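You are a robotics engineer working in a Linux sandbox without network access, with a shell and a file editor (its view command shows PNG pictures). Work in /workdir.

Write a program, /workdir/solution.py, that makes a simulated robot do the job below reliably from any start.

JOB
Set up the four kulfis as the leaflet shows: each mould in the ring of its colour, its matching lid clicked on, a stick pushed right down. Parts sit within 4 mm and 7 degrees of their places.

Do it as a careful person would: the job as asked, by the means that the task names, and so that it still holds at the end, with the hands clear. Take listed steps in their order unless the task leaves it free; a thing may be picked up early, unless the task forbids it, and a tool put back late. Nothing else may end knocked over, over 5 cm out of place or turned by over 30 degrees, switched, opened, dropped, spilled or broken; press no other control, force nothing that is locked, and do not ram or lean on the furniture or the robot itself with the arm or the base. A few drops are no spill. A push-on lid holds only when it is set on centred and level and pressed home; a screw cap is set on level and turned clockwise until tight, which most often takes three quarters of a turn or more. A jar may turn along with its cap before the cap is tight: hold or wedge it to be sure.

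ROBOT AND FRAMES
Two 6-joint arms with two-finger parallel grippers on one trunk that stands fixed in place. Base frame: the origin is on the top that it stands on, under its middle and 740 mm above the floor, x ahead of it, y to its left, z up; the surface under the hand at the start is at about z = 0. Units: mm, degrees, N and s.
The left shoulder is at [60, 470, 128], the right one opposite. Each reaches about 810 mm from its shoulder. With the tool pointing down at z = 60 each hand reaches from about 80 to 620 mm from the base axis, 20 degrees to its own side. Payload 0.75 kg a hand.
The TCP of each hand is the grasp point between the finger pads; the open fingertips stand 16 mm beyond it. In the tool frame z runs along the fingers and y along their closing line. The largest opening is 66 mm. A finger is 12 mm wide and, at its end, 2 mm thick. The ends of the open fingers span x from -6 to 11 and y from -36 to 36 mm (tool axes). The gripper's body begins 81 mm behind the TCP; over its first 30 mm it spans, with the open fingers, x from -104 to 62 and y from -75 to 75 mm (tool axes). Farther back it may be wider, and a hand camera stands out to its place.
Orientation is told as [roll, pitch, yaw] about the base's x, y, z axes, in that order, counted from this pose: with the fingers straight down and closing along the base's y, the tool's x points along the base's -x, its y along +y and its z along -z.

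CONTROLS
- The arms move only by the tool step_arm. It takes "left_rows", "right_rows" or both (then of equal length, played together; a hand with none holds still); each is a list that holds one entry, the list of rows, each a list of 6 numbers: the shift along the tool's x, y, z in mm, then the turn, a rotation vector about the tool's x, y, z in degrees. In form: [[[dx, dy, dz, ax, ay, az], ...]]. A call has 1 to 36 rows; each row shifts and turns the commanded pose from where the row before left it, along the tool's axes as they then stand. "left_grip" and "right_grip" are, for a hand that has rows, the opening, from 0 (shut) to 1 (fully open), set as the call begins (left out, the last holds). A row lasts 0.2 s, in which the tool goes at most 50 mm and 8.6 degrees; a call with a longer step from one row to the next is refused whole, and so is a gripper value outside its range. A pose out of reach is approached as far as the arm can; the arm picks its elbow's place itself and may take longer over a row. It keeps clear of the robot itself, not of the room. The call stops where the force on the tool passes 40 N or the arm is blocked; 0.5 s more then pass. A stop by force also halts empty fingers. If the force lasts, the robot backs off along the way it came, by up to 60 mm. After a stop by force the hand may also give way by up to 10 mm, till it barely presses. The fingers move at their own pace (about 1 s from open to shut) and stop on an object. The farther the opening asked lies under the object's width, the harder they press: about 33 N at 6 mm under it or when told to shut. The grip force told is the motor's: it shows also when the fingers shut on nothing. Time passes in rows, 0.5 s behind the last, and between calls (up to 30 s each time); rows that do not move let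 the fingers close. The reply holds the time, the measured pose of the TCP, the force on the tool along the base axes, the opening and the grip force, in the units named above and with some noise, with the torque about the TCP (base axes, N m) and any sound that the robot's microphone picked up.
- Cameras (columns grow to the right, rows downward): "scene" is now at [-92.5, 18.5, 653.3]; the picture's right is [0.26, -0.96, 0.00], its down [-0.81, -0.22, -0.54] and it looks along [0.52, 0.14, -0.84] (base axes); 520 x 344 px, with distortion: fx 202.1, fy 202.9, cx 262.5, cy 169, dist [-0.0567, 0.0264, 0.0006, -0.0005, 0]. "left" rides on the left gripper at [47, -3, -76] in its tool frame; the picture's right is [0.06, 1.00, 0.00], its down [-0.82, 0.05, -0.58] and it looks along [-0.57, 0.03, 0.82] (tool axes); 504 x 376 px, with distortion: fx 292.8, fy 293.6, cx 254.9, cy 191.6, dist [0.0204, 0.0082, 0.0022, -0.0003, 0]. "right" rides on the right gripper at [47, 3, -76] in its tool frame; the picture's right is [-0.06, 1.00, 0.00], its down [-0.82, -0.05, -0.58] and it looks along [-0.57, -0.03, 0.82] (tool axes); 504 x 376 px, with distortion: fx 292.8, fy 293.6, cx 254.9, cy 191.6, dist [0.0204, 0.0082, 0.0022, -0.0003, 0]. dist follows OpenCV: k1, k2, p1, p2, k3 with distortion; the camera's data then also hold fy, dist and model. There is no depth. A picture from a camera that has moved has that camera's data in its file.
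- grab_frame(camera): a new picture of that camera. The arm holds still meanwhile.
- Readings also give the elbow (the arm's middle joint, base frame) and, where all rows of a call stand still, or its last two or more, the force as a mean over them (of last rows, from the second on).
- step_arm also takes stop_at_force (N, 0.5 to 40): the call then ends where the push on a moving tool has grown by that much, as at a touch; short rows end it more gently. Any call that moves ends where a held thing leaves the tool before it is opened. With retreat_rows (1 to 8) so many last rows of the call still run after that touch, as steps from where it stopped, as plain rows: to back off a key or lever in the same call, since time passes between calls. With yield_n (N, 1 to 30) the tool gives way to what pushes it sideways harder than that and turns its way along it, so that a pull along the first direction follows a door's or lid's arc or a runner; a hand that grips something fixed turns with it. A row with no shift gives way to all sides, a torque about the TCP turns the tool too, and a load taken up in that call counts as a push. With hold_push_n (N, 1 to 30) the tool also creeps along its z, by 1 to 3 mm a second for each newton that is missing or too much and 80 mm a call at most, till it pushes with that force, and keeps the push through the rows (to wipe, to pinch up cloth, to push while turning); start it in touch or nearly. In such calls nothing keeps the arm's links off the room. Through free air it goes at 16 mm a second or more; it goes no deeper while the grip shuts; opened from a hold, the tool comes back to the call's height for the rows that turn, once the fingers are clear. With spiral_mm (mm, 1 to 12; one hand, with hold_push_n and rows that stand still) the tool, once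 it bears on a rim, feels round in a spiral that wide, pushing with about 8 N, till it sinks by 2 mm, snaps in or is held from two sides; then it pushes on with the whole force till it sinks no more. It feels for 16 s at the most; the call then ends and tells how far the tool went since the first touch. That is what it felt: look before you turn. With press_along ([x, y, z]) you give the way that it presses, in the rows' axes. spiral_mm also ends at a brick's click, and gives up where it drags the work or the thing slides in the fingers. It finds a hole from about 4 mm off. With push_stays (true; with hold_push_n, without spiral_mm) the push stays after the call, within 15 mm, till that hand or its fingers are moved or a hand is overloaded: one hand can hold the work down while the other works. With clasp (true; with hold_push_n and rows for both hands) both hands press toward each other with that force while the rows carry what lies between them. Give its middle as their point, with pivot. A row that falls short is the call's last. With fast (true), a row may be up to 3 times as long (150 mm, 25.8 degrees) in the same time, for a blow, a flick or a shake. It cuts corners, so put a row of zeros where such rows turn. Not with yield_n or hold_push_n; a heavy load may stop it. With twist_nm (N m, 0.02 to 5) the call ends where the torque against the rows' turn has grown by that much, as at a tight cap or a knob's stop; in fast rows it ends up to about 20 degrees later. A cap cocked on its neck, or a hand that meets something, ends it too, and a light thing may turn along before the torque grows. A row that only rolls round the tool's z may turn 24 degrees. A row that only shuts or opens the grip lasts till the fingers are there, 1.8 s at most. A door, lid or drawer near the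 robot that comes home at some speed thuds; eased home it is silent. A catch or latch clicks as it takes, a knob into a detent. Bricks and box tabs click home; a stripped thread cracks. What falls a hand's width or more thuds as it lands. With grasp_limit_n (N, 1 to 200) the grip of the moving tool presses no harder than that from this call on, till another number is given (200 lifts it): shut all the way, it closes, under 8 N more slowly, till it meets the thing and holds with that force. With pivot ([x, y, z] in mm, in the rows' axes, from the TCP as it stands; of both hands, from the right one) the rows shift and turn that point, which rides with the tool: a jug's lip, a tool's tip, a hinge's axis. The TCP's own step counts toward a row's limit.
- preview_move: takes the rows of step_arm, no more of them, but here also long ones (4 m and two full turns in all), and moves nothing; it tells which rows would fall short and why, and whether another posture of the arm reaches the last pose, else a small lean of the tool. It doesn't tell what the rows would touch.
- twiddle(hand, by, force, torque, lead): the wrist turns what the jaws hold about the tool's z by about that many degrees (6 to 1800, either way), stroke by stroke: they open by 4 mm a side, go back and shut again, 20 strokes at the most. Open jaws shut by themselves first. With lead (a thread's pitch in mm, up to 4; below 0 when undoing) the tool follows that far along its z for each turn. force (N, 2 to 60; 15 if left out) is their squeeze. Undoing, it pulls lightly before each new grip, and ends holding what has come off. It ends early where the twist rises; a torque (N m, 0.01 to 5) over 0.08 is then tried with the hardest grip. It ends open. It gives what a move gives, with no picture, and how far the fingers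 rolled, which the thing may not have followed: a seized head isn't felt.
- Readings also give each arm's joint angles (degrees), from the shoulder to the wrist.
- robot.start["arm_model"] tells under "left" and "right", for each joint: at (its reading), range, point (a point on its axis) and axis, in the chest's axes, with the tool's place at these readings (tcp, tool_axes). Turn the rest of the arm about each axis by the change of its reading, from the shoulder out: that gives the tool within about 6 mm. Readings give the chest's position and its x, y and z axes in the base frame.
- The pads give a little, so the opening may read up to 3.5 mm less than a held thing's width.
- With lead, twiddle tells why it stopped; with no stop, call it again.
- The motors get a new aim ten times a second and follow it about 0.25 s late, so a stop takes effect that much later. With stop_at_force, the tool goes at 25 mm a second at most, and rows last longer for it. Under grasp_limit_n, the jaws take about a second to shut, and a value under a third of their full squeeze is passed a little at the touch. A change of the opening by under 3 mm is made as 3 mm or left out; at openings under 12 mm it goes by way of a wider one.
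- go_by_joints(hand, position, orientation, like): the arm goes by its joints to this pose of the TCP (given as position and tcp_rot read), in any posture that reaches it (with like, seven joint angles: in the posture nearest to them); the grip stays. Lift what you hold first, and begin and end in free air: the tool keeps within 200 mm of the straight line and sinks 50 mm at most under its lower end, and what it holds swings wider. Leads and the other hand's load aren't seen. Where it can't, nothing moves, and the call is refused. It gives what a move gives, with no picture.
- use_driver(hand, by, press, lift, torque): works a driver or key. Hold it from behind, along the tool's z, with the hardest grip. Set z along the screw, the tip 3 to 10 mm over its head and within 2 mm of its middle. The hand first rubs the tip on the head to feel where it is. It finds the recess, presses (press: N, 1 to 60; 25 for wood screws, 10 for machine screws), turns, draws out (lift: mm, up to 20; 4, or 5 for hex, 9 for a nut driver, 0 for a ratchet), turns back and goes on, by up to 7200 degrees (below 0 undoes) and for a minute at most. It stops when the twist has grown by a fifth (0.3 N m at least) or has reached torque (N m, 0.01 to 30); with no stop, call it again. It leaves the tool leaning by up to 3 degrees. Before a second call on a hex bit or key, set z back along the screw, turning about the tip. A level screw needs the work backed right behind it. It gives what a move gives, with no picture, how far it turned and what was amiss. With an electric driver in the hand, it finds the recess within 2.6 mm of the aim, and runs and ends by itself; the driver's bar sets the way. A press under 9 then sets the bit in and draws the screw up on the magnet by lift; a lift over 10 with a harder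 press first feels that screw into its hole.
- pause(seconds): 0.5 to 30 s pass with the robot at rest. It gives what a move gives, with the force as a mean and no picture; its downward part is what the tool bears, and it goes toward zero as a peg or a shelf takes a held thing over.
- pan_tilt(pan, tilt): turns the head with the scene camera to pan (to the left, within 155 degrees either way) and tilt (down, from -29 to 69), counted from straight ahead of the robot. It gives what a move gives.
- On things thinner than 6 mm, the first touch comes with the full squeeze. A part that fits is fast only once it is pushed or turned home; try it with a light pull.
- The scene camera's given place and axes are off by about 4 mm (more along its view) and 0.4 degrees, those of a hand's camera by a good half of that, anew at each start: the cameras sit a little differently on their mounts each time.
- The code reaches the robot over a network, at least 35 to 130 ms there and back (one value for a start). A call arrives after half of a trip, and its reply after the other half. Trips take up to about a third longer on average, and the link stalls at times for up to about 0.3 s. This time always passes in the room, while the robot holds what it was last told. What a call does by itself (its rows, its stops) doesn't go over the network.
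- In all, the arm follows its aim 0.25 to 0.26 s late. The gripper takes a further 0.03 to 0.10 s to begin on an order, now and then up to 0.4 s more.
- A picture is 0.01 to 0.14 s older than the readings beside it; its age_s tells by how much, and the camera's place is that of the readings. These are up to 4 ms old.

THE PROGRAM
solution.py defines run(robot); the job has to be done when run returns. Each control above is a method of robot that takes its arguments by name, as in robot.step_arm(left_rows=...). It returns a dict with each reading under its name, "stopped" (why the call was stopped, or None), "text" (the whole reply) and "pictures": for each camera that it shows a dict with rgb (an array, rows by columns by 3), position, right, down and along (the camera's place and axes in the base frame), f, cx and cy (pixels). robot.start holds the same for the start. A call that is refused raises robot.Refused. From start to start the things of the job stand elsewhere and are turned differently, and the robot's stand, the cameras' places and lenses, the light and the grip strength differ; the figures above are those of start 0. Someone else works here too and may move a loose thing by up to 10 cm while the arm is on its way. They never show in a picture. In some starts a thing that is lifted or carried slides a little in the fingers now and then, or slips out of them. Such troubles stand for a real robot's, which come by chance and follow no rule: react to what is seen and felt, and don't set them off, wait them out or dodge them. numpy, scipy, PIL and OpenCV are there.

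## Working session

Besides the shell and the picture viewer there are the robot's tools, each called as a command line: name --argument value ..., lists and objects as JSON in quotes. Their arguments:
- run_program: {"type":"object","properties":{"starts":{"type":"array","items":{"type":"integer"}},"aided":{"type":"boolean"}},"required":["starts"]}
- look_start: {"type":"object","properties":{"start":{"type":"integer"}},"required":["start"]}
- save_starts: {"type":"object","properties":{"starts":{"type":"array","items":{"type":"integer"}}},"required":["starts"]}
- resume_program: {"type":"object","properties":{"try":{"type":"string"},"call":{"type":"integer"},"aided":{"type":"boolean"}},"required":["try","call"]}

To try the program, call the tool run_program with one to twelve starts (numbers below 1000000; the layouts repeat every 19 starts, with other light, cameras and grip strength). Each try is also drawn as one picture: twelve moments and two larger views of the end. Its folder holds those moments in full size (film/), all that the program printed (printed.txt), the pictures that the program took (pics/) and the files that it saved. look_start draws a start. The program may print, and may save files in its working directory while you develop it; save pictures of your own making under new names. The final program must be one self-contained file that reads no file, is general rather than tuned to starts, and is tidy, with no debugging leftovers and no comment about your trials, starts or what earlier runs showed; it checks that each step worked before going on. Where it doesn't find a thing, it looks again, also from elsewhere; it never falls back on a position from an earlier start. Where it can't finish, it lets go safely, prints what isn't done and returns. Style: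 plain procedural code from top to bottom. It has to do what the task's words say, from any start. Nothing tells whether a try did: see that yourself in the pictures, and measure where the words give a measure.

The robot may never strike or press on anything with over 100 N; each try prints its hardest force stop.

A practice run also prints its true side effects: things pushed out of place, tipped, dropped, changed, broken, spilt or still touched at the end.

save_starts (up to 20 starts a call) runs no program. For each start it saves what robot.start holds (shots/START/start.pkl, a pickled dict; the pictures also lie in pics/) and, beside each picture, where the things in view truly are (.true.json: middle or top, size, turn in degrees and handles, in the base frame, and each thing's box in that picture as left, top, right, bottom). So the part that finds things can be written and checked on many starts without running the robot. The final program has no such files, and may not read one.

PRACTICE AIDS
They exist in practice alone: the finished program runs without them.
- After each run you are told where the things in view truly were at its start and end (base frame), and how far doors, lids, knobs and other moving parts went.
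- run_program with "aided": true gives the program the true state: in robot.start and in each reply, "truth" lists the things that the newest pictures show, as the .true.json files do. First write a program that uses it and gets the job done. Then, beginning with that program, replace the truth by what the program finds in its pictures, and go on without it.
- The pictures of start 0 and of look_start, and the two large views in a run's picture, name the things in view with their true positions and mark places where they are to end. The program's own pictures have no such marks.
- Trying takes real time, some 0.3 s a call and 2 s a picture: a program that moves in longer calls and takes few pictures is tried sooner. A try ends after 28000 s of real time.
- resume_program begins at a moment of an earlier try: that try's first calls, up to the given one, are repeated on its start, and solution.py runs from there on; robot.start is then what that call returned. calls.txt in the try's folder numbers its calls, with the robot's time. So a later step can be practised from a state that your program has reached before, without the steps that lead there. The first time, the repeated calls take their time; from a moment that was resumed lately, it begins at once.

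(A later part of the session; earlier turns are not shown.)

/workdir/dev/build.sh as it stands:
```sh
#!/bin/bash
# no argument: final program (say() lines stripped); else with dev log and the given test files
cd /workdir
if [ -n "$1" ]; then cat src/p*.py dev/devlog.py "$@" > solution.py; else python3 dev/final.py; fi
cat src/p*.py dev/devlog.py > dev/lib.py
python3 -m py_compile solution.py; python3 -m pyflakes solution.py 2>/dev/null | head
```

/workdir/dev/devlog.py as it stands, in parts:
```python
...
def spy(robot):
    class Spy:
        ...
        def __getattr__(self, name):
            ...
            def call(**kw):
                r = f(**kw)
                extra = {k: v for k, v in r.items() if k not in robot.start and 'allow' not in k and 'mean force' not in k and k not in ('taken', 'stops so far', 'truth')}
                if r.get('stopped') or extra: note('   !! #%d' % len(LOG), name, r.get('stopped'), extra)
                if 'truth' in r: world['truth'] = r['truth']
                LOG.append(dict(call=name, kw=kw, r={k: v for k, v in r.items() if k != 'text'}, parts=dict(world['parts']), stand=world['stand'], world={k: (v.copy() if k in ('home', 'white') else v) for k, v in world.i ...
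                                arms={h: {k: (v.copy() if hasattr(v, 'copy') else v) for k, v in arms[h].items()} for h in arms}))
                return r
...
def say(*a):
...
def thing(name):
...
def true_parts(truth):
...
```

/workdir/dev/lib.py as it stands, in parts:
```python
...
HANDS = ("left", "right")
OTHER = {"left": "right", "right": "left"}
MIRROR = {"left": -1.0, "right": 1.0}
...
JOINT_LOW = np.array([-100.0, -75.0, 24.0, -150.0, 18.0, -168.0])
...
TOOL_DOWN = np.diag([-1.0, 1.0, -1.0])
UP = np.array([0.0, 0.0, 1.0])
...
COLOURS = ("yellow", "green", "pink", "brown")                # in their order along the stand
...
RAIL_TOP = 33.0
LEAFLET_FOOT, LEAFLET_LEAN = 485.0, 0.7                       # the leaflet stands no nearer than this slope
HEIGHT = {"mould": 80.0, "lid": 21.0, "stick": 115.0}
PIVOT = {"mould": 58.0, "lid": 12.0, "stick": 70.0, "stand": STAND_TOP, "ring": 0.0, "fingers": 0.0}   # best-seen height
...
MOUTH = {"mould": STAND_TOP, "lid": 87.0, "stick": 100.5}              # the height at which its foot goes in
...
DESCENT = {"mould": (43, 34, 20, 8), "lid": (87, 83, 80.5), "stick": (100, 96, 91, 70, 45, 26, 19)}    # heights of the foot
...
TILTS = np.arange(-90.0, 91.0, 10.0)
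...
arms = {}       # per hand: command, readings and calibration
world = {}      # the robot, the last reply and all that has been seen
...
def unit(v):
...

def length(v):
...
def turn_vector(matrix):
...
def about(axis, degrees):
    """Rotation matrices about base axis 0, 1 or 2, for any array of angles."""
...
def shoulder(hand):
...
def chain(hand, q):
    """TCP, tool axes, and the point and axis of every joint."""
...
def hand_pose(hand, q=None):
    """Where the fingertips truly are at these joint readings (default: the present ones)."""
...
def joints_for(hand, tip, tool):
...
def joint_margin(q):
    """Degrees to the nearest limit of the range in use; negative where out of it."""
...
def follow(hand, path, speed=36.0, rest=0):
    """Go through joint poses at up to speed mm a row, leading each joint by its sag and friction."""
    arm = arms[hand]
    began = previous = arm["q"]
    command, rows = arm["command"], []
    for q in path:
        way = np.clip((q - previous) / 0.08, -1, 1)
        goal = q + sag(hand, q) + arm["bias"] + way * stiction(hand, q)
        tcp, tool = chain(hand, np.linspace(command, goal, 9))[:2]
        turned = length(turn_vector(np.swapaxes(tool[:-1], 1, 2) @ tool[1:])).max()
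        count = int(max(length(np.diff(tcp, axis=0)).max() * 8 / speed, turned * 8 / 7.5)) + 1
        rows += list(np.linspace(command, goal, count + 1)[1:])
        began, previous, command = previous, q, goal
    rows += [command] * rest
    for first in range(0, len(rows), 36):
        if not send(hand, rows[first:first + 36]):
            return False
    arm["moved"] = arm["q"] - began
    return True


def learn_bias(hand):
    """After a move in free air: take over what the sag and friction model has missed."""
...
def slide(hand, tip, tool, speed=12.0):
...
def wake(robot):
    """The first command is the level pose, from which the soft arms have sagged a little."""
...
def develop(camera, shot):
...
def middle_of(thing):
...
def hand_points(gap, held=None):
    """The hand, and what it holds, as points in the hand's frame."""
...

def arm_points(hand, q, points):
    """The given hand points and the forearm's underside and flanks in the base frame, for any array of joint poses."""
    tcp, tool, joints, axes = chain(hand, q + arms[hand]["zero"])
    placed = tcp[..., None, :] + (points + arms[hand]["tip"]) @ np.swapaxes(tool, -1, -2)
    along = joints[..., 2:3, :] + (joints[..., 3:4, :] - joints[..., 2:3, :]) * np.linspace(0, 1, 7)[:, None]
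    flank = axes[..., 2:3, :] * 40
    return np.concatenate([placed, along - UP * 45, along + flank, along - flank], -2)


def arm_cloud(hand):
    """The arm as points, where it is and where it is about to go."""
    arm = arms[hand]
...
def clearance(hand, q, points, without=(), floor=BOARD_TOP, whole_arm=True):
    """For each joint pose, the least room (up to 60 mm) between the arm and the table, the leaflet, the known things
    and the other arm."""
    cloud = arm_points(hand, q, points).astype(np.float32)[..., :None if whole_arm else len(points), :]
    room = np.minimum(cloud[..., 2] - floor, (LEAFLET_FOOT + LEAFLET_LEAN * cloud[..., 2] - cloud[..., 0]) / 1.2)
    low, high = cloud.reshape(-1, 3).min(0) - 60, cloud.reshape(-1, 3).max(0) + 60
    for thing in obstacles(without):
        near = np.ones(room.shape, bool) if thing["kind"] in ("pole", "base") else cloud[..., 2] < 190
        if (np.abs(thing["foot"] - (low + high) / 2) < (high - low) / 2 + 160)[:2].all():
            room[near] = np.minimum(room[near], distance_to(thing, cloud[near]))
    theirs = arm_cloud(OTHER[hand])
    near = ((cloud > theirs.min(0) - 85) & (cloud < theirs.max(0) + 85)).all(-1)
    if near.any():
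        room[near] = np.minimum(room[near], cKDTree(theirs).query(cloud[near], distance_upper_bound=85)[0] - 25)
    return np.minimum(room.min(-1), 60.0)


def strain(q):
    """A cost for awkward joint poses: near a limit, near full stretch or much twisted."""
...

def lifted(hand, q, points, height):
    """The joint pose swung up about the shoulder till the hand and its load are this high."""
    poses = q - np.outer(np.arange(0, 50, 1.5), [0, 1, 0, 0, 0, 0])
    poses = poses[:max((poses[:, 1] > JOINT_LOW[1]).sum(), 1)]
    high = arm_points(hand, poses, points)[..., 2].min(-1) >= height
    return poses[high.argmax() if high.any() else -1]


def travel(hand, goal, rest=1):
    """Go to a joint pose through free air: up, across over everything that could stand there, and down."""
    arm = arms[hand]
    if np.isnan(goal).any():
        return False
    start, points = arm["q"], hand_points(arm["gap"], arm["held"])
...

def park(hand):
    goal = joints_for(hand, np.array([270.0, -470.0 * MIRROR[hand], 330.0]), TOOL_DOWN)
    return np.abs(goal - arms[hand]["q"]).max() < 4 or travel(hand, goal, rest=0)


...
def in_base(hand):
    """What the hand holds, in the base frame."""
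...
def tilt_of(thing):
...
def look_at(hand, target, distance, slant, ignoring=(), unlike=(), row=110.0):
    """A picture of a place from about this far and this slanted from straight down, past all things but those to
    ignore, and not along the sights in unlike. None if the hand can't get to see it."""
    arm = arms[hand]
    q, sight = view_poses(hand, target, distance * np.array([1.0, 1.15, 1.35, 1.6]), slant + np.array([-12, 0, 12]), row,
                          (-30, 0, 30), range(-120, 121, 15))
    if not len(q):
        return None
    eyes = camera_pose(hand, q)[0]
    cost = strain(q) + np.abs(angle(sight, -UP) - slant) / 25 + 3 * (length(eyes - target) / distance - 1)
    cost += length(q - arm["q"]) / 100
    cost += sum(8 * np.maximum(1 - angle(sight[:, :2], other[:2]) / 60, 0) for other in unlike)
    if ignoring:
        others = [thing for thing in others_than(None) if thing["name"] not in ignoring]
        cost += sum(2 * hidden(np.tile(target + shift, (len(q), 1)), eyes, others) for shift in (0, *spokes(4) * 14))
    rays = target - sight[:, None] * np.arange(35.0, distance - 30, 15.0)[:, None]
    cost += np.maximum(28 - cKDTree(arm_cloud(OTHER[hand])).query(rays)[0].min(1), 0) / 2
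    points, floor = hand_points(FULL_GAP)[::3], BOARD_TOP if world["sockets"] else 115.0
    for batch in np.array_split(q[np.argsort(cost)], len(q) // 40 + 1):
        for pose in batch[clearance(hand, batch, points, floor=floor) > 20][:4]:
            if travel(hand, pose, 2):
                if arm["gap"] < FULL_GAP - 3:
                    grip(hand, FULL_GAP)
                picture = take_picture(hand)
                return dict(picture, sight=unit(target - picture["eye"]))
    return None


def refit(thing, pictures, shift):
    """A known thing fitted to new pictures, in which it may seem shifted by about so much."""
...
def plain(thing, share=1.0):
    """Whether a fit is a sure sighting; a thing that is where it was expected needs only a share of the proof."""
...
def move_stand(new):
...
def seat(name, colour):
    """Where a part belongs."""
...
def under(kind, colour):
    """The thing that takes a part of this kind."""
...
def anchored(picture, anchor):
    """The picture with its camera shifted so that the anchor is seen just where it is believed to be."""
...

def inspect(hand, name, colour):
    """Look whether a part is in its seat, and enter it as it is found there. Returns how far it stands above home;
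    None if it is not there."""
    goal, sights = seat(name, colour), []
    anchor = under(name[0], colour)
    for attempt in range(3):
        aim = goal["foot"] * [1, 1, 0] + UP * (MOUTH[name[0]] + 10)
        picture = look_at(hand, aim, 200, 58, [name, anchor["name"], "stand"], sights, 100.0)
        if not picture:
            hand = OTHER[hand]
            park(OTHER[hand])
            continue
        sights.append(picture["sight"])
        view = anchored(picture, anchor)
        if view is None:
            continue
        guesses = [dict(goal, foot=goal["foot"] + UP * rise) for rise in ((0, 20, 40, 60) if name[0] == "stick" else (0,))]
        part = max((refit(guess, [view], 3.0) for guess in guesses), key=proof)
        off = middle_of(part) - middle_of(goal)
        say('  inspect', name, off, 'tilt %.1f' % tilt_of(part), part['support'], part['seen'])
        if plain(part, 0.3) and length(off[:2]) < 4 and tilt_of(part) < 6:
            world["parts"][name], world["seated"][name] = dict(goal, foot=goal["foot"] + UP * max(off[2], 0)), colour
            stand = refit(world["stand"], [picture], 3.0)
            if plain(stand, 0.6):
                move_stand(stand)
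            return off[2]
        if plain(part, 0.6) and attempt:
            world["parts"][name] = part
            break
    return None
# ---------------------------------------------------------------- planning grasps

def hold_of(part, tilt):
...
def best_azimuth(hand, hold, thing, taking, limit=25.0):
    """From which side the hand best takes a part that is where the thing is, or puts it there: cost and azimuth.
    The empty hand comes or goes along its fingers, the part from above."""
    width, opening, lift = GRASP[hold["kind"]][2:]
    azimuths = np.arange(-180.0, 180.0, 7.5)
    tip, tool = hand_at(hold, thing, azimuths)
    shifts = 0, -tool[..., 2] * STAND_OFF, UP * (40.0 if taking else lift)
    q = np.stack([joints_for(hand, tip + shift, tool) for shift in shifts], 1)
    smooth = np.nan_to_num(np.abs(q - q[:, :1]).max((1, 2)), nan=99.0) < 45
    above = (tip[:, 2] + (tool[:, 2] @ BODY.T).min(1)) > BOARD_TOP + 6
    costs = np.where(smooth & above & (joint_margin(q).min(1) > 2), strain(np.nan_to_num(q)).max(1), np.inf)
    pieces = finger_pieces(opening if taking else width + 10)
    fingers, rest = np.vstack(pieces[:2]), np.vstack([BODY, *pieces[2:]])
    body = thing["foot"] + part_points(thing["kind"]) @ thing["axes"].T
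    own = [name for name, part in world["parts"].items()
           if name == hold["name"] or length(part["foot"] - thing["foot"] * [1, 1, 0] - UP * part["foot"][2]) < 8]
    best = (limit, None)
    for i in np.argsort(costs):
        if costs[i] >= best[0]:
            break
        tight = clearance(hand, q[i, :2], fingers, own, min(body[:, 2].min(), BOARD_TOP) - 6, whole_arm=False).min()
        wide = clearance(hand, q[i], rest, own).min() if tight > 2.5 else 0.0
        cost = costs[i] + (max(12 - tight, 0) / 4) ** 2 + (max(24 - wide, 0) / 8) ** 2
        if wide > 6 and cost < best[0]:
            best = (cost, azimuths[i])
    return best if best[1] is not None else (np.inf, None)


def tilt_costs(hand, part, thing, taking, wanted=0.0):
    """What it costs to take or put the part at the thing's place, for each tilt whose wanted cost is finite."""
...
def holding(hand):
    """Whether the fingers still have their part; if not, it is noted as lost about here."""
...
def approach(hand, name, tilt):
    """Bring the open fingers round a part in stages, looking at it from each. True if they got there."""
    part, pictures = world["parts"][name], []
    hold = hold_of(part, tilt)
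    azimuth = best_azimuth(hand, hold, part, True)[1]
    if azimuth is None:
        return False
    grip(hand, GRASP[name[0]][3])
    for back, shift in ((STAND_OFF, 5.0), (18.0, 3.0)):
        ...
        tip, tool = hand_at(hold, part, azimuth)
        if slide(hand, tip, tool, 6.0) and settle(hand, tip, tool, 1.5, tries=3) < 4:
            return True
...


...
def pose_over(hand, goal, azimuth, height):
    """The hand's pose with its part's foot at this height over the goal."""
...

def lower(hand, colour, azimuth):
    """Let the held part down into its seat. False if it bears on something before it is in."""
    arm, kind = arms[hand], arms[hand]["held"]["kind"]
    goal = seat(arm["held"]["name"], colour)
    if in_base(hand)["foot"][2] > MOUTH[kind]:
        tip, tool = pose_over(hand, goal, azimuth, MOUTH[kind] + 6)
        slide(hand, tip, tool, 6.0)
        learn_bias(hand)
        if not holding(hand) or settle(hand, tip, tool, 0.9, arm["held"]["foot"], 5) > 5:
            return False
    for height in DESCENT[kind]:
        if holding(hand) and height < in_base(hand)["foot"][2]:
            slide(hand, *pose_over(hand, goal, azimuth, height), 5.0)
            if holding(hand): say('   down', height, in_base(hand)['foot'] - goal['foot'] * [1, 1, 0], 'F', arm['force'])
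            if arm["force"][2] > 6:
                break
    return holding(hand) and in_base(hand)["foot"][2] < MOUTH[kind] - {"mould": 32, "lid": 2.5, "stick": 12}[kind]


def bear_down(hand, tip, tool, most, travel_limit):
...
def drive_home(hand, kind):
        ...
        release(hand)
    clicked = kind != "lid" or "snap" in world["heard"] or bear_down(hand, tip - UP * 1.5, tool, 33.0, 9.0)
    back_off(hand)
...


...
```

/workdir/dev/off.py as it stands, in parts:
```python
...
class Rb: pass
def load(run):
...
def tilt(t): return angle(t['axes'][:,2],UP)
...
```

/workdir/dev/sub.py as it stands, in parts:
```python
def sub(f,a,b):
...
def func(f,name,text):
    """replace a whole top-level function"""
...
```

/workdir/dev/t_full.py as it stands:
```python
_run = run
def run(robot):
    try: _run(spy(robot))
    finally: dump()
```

```bash
cd /workdir; ./py - <<'E'
from sub import *
sub('p1','''LEAFLET_FOOT, LEAFLET_LEAN = 485.0, 0.7                       # the leaflet stands no nearer than this slope
''','''LEAFLET_FOOT, LEAFLET_LEAN, LEAFLET_SPAN = 485.0, 0.7, (-215.0, 470.0)     # the slope and the y that the leaflet may take
WALL_AHEAD, WALL_RIGHT, WALL_LEFT = 680.0, -620.0, 770.0                   # the walls stand no nearer than this
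''')
sub('p2','''    arm["moved"] = arm["q"] - began
''','''    arm["moved"] = np.where((arm["q"] - began) * way > 0, arm["q"] - began, 0.0)
''')
func('p2','settle','''
def settle(hand, tip, tool, within, tries, point=np.zeros(3), height_counts=True):
    """Bring a point that rides on the hand onto its goal, by the joint readings. Returns how far off it is left."""
    for attempt in range(tries + 1):
        now, axes = hand_pose(hand)
        off = now + axes @ point - tip - tool @ point
        allowed = UP * np.clip(off[2], -2.5, 5.0) * (not height_counts)
        left = length(off - allowed)
        if attempt == tries or (left < within and length(turn_vector(axes @ tool.T)) < within + 0.7):
            break
        goal = joints_for(hand, tip + allowed, tool)
        if np.isnan(goal).any() or not follow(hand, [goal], 12.0):
            return np.inf
        learn_bias(hand)
    return left
''')
func('p4','arm_points','''
def arm_points(hand, q, points):
    """The given hand points, the forearm's underside and flanks and the back of the elbow in the base frame, for any
    array of joint poses."""
    tcp, tool, joints, axes = chain(hand, q + arms[hand]["zero"])
    placed = tcp[..., None, :] + (points + arms[hand]["tip"]) @ np.swapaxes(tool, -1, -2)
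    elbow, hinge = joints[..., 2:3, :], axes[..., 2:3, :]
    forearm = elbow + (joints[..., 3:4, :] - elbow) * np.linspace(0, 1, 7)[:, None]
    links = np.concatenate([forearm, elbow - 100 * np.cross(hinge, unit(elbow - shoulder(hand)))], -2)
    return np.concatenate([placed, forearm - UP * 45, links + hinge * 40, links - hinge * 40], -2)
''')
sub('p4','''    """For each joint pose, the least room (up to 60 mm) between the arm and the table, the leaflet, the known things
    and the other arm."""''','''    """For each joint pose, the least room (up to 60 mm) between the arm and the table, the walls, the leaflet, the
    known things and the other arm."""''')
sub('p4','''    room = np.minimum(cloud[..., 2] - floor, (LEAFLET_FOOT + LEAFLET_LEAN * cloud[..., 2] - cloud[..., 0]) / 1.2)
''','''    x, y, z = np.moveaxis(cloud, -1, 0)
    leaflet = np.max([(LEAFLET_FOOT + LEAFLET_LEAN * z - x) / 1.2, LEAFLET_SPAN[0] - y, y - LEAFLET_SPAN[1]], 0)
    room = np.min([z - floor, leaflet, WALL_AHEAD - x, y - WALL_RIGHT, WALL_LEFT - y], 0)
''')
sub('p4','else cloud[..., 2] < 190','else z < 190')
func('p4','lifted','''
def lifted(hand, q, points, height):
    """The joint pose raised till the hand and its load are this high: straight up as far as that goes well, and then
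    swung about the shoulder."""
    tip, tool = hand_pose(hand, q)
    upward = joints_for(hand, tip + UP * np.arange(0, 300, 12.0)[:, None], tool)
    easy = (joint_margin(upward) > min(joint_margin(q), 12) - 0.5) & (np.abs(upward - q).max(1) < 45)
    poses = np.vstack([q, upward[np.logical_and.accumulate(easy)]])
    swung = poses[-1] - np.outer(np.arange(0, 50, 1.5), [0, 1, 0, 0, 0, 0])
    poses = np.vstack([poses, swung[swung[:, 1] > JOINT_LOW[1]]])
    high = arm_points(hand, poses, points)[..., 2].min(-1) >= height
    return poses[high.argmax() if high.any() else -1]
''')
func('p4','travel','''
def free_path(hand, start, goal):
    """Joint poses from start to goal through free air: up, across over all that could stand there, and down."""
    arm = arms[hand]
    points = hand_points(arm["gap"], arm["held"])
    needed = min(18.0, clearance(hand, np.array([start, goal]), points).min() - 3)
    short = length(arm_points(hand, start, points) - arm_points(hand, goal, points))[:200].max() < 70
    for height in (0,) * int(short) + (105,) * bool(world["sockets"]) + (140, 180, 230, 290):
        over = [lifted(hand, q, points, height) for q in (start, goal)]
        legs = [np.linspace(a, b, int(np.abs(b - a).max() / 2) + 2) for a, b in zip([start, *over], [*over, goal])]
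        lowest = arm_points(hand, legs[1], points)[..., 2].min()
        if clearance(hand, np.vstack(legs), points).min() >= needed and lowest > min(height - 12, 100):
            return [q for q, before in zip([*over, goal], [start, *over]) if np.abs(q - before).max() > 0.01] or [goal]
    return None


def travel(hand, goal, rest=1):
    """Go to a joint pose through free air, directly or by way of the parking pose. True if the hand got there."""
    if np.isnan(goal).any():
        return False
    for stops in ([], [parking_pose(hand)]):
        legs = [free_path(hand, a, b) for a, b in zip([arms[hand]["q"], *stops], [*stops, goal])]
        if all(legs):
            return follow(hand, sum(legs, []), 36.0 if arms[hand]["held"] else 46.0, rest)
    return False


def parking_pose(hand):
    return joints_for(hand, np.array([280.0, -450.0 * MIRROR[hand], 320.0]), TOOL_DOWN)
''')
func('p4','park','''
def park(hand):
    return np.abs(parking_pose(hand) - arms[hand]["q"]).max() < 4 or travel(hand, parking_pose(hand), rest=0)
''')
sub('p6','''distance * np.array([1.0, 1.15, 1.35, 1.6]), slant + np.array([-12, 0, 12]), row,
                          (-30, 0, 30), range(-120, 121, 15))''','''distance * np.array([1.0, 1.15, 1.35, 1.6, 1.9, 2.2]),
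                          slant + np.array([-12, 0, 12]), row, (-30, 0, 30), range(-120, 121, 15))''')
func('p6','inspect','''
def inspect(hand, name, colour):
    """Look whether a part is in its seat, and enter it as it is found there. Returns how far it stands above home;
    None if it is not there."""
    goal, sights = seat(name, colour), []
    anchor = under("stick", colour) if name[0] == "stick" else world["stand"]
    world["parts"][name] = goal
    for attempt in range(4):
        aim = goal["foot"] * [1, 1, 0] + UP * (MOUTH[name[0]] + 10)
        picture = look_at(hand, aim, 200, 58, [name, anchor["name"], "stand", ("mould", colour)], sights, 100.0)
        if not picture:
            hand = OTHER[hand]
            park(OTHER[hand])
            continue
        sights.append(picture["sight"])
        view = anchored(picture, anchor)
        guesses = [dict(goal, foot=goal["foot"] + UP * rise) for rise in ((0, 20, 40, 60) if name[0] == "stick" else (0,))]
        part = max((refit(guess, [view or picture], 3.0 if view else 5.0) for guess in guesses), key=proof)
        off = middle_of(part) - middle_of(goal)
        say('  inspect', name, off, 'tilt %.1f' % tilt_of(part), '%.2f' % part['support'], part['seen'])
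        if plain(part, 0.3) and length(off[:2]) < 4 + attempt and tilt_of(part) < 6 and (view or attempt):
            world["parts"][name], world["seated"][name] = dict(goal, foot=goal["foot"] + UP * max(off[2], 0)), colour
            stand = refit(world["stand"], [picture], 3.0)
            if plain(stand, 0.6):
                move_stand(stand)
            return off[2]
        if plain(part, 0.6) and attempt > 1:
            world["parts"][name] = part
            return None
    del world["parts"][name]
    return None
''')
sub('p7','''    costs = np.where(smooth & above & (joint_margin(q).min(1) > 2), strain(np.nan_to_num(q)).max(1), np.inf)
''','''    stretched = (np.maximum(62 - q[:, 0, 2], 0) / 14) ** 2
    screening = 8 * np.maximum(-tool[..., 2] @ unit((shoulder(OTHER[hand]) - thing["foot"]) * [1, 1, 0]), 0) ** 2
    costs = strain(q).max(1) + stretched + screening * (not taking)
    costs = np.where(smooth & above & (joint_margin(q).min(1) > 2), costs, np.inf)
''')
sub('p8','settle(hand, tip, tool, 1.5, tries=3)','settle(hand, tip, tool, 1.5, 3)')
func('p8','lower','''
def lower(hand, colour, azimuth):
    """Let the held part down into its seat. False if it bears on something before it is in."""
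    arm, kind = arms[hand], arms[hand]["held"]["kind"]
    goal, bottom = seat(arm["held"]["name"], colour), DESCENT[kind][-1]
    if in_base(hand)["foot"][2] > MOUTH[kind]:
        tip, tool = pose_over(hand, goal, azimuth, MOUTH[kind] + 6)
        slide(hand, tip, tool, 6.0)
        learn_bias(hand)
        if not holding(hand) or settle(hand, tip, tool, 0.9, 6, arm["held"]["foot"], height_counts=False) > 4:
            return False
    for height in (*DESCENT[kind], bottom - 2, bottom - 4, bottom - 7):
        if holding(hand) and in_base(hand)["foot"][2] > max(height, bottom + 1.5):
            slide(hand, *pose_over(hand, goal, azimuth, height), 5.0)
            if holding(hand): say('   down', height, in_base(hand)['foot'] - goal['foot'] * [1, 1, 0], 'F', arm['force'])
            if arm["force"][2] > 6:
                break
    return holding(hand) and in_base(hand)["foot"][2] < MOUTH[kind] - {"mould": 32, "lid": 2.5, "stick": 12}[kind]
''')
sub('p8','tool, 33.0, 9.0)','tool, 35.0, 9.0)')
E
sed -i "s/and k not in ('taken', 'stops so far', 'truth')/and 'so far' not in k and k not in ('taken', 'truth')/" dev/devlog.py
dev/build.sh dev/t_full.py; cat > dev/reach.py <<'E'
from off import *
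import json,time
def layout(n):
    r=Rb(); r.start=pickle.load(open(f'/workdir/shots/{n}/start.pkl','rb')); wake(r)
    T={}
    for f in glob.glob(f'/workdir/shots/{n}/pics/*.true.json'):
        for t in json.load(open(f))['things']: T[t['name']+str(np.round(t['centre'][1]/8) if 'bamboo' in t['name'] else '')]=t
    s=T['kulfi stand']; world['stand']=dict(name='stand',kind='stand',foot=np.r_[s['centre'][:2],0],axes=about(2,s['yaw']))
    P=true_parts(T.values())
    for k,p in P.items():
        p['name']=k
        if k[0]=='stick': world['sockets'].append(dict(kind='socket',foot=p['foot']*[1,1,0],axes=np.eye(3)))
    world['parts']=P; world['overview']=develop('scene',r.start['pictures']['scene'])
    for h in HANDS: arms[h]['q']=parking_pose(h)
    return P
def best(p,g):
    out=[]
    for h in HANDS:
        put=tilt_costs(h,p,g,False)+(TILTS/50)**2; c=put+tilt_costs(h,p,p,True,put); out.append((c.min(),h[0],TILTS[c.argmin()]))
    c=min(out); return '%s%.0f/%.1f'%(c[1],c[2],c[0])
if __name__=='__main__':
  for n in map(int,sys.argv[1:]):
    P=layout(n); out=[]
    for kind in ('mould','lid','stick'):
        for i,c in enumerate(COLOURS):
            k=(kind,c) if kind!='stick' else (kind,i)
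            if k not in P: out.append('?'); continue
            if kind=='mould' and tilt(P[k])>45: out.append('lying')
            else: out.append(best(dict(P[k],axes=np.eye(3)),seat(k,c)))
        for i,c in enumerate(COLOURS):
            k=(kind,c) if kind!='stick' else (kind,i); P[k]=seat(k,c)
        out.append('|')
    print(n,*out,flush=True)
E
(./py dev/reach.py 0 1 2 3 4 5 6 7 8 9 > /tmp/r1 &  ./py dev/reach.py 10 11 12 13 14 15 16 17 18 > /tmp/r2; wait); cat /tmp/r1 /tmp/r2
```

```text
0 lying l0/0.0 lying l0/0.0 | r20/0.6 r30/0.9 l20/0.4 l-90/inf | r20/0.3 r40/1.2 r-60/4.4 l-90/inf |
1 l10/0.0 l0/0.0 l0/0.0 l0/0.0 | r50/2.9 l20/0.2 l20/0.2 l40/4.3 | l40/1.0 r60/4.2 r-70/6.2 l-90/inf |
2 lying l0/0.0 l0/0.0 l10/0.1 | r30/1.6 r30/1.0 r20/0.6 r20/0.6 | r40/1.3 r30/0.9 r30/0.7 r30/0.4 |
3 l0/0.0 l0/0.0 lying lying | r30/1.4 r30/1.2 l20/0.3 r50/3.3 | r30/1.0 r40/1.3 r50/2.9 r-60/3.6 |
4 l-20/1.1 l0/0.0 l0/0.0 l0/0.0 | r10/0.3 r20/0.2 l30/0.8 r50/2.9 | r20/0.3 r30/0.7 r40/1.3 r50/2.6 |
5 l30/1.6 l20/0.2 lying l0/0.0 | r20/1.1 r20/0.2 r20/0.3 r20/0.2 | r20/0.3 r20/0.4 r20/0.3 r30/0.4 |
6 l40/2.1 l20/0.3 l10/0.0 l0/0.0 | r0/0.0 r20/0.2 r20/0.3 r20/0.8 | r10/0.1 r10/0.1 r20/0.3 r30/0.4 |
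7 l30/1.5 l10/0.0 l0/0.0 l0/0.0 | r10/0.1 r20/0.3 r10/0.0 r10/0.1 | r20/0.3 r10/0.2 r10/0.1 r10/0.0 |
8 l0/0.0 lying l0/0.0 l0/0.0 | l40/2.2 l20/0.2 l10/0.0 r30/1.7 | l30/0.7 l-50/3.8 r50/2.5 r40/1.1 |
9 l10/0.0 l0/0.0 l0/0.0 l0/0.0 | r0/0.0 r20/0.2 r30/1.1 r50/3.3 | r10/0.1 r20/0.4 r40/1.2 r50/3.4 |
10 l-10/0.1 l0/0.0 l0/0.0 l0/0.0 | r40/2.1 l40/1.8 l30/0.4 r40/2.0 | r50/2.6 r40/1.6 r40/1.7 r50/2.6 |
11 l0/0.0 l0/0.0 lying l0/0.0 | r40/2.4 l40/1.4 l30/0.4 r50/3.3 | r50/2.3 r50/2.4 r50/2.6 r-60/4.0 |
12 l-10/0.2 l0/0.0 l0/0.0 l10/0.2 | r40/2.1 r30/1.0 l30/0.4 r20/0.5 | r40/1.4 r40/1.4 r30/0.8 r30/0.4 |
13 lying l0/0.0 l0/0.0 l20/0.2 | l-90/inf l40/2.8 l30/0.4 r30/1.0 | l60/5.3 r60/5.4 r50/2.7 r30/0.6 |
14 l0/0.0 l0/0.0 l0/0.0 lying | r40/2.9 r30/1.7 l30/0.8 r20/0.4 | r50/2.5 r40/1.3 r40/1.3 r30/0.4 |
15 lying l0/0.0 l-10/0.1 l0/0.0 | r30/1.8 r30/0.5 l10/0.1 r20/0.2 | l30/0.5 r30/0.7 r20/0.3 r20/0.2 |
16 l-10/0.0 l0/0.0 lying lying | r50/3.1 l40/1.8 l30/0.8 r30/1.4 | r50/2.5 r50/2.8 r40/1.3 r40/1.3 |
17 lying l0/0.0 l0/0.0 lying | r20/0.4 l20/0.2 l0/0.0 l50/4.3 | r30/0.6 r40/1.3 r-60/4.8 l-70/10.0 |
18 l0/0.0 l0/0.0 l0/0.0 l0/0.0 | r20/0.8 r30/0.9 r40/1.9 r50/3.1 | r30/0.7 r40/1.1 r50/2.9 r-60/3.8 |
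```

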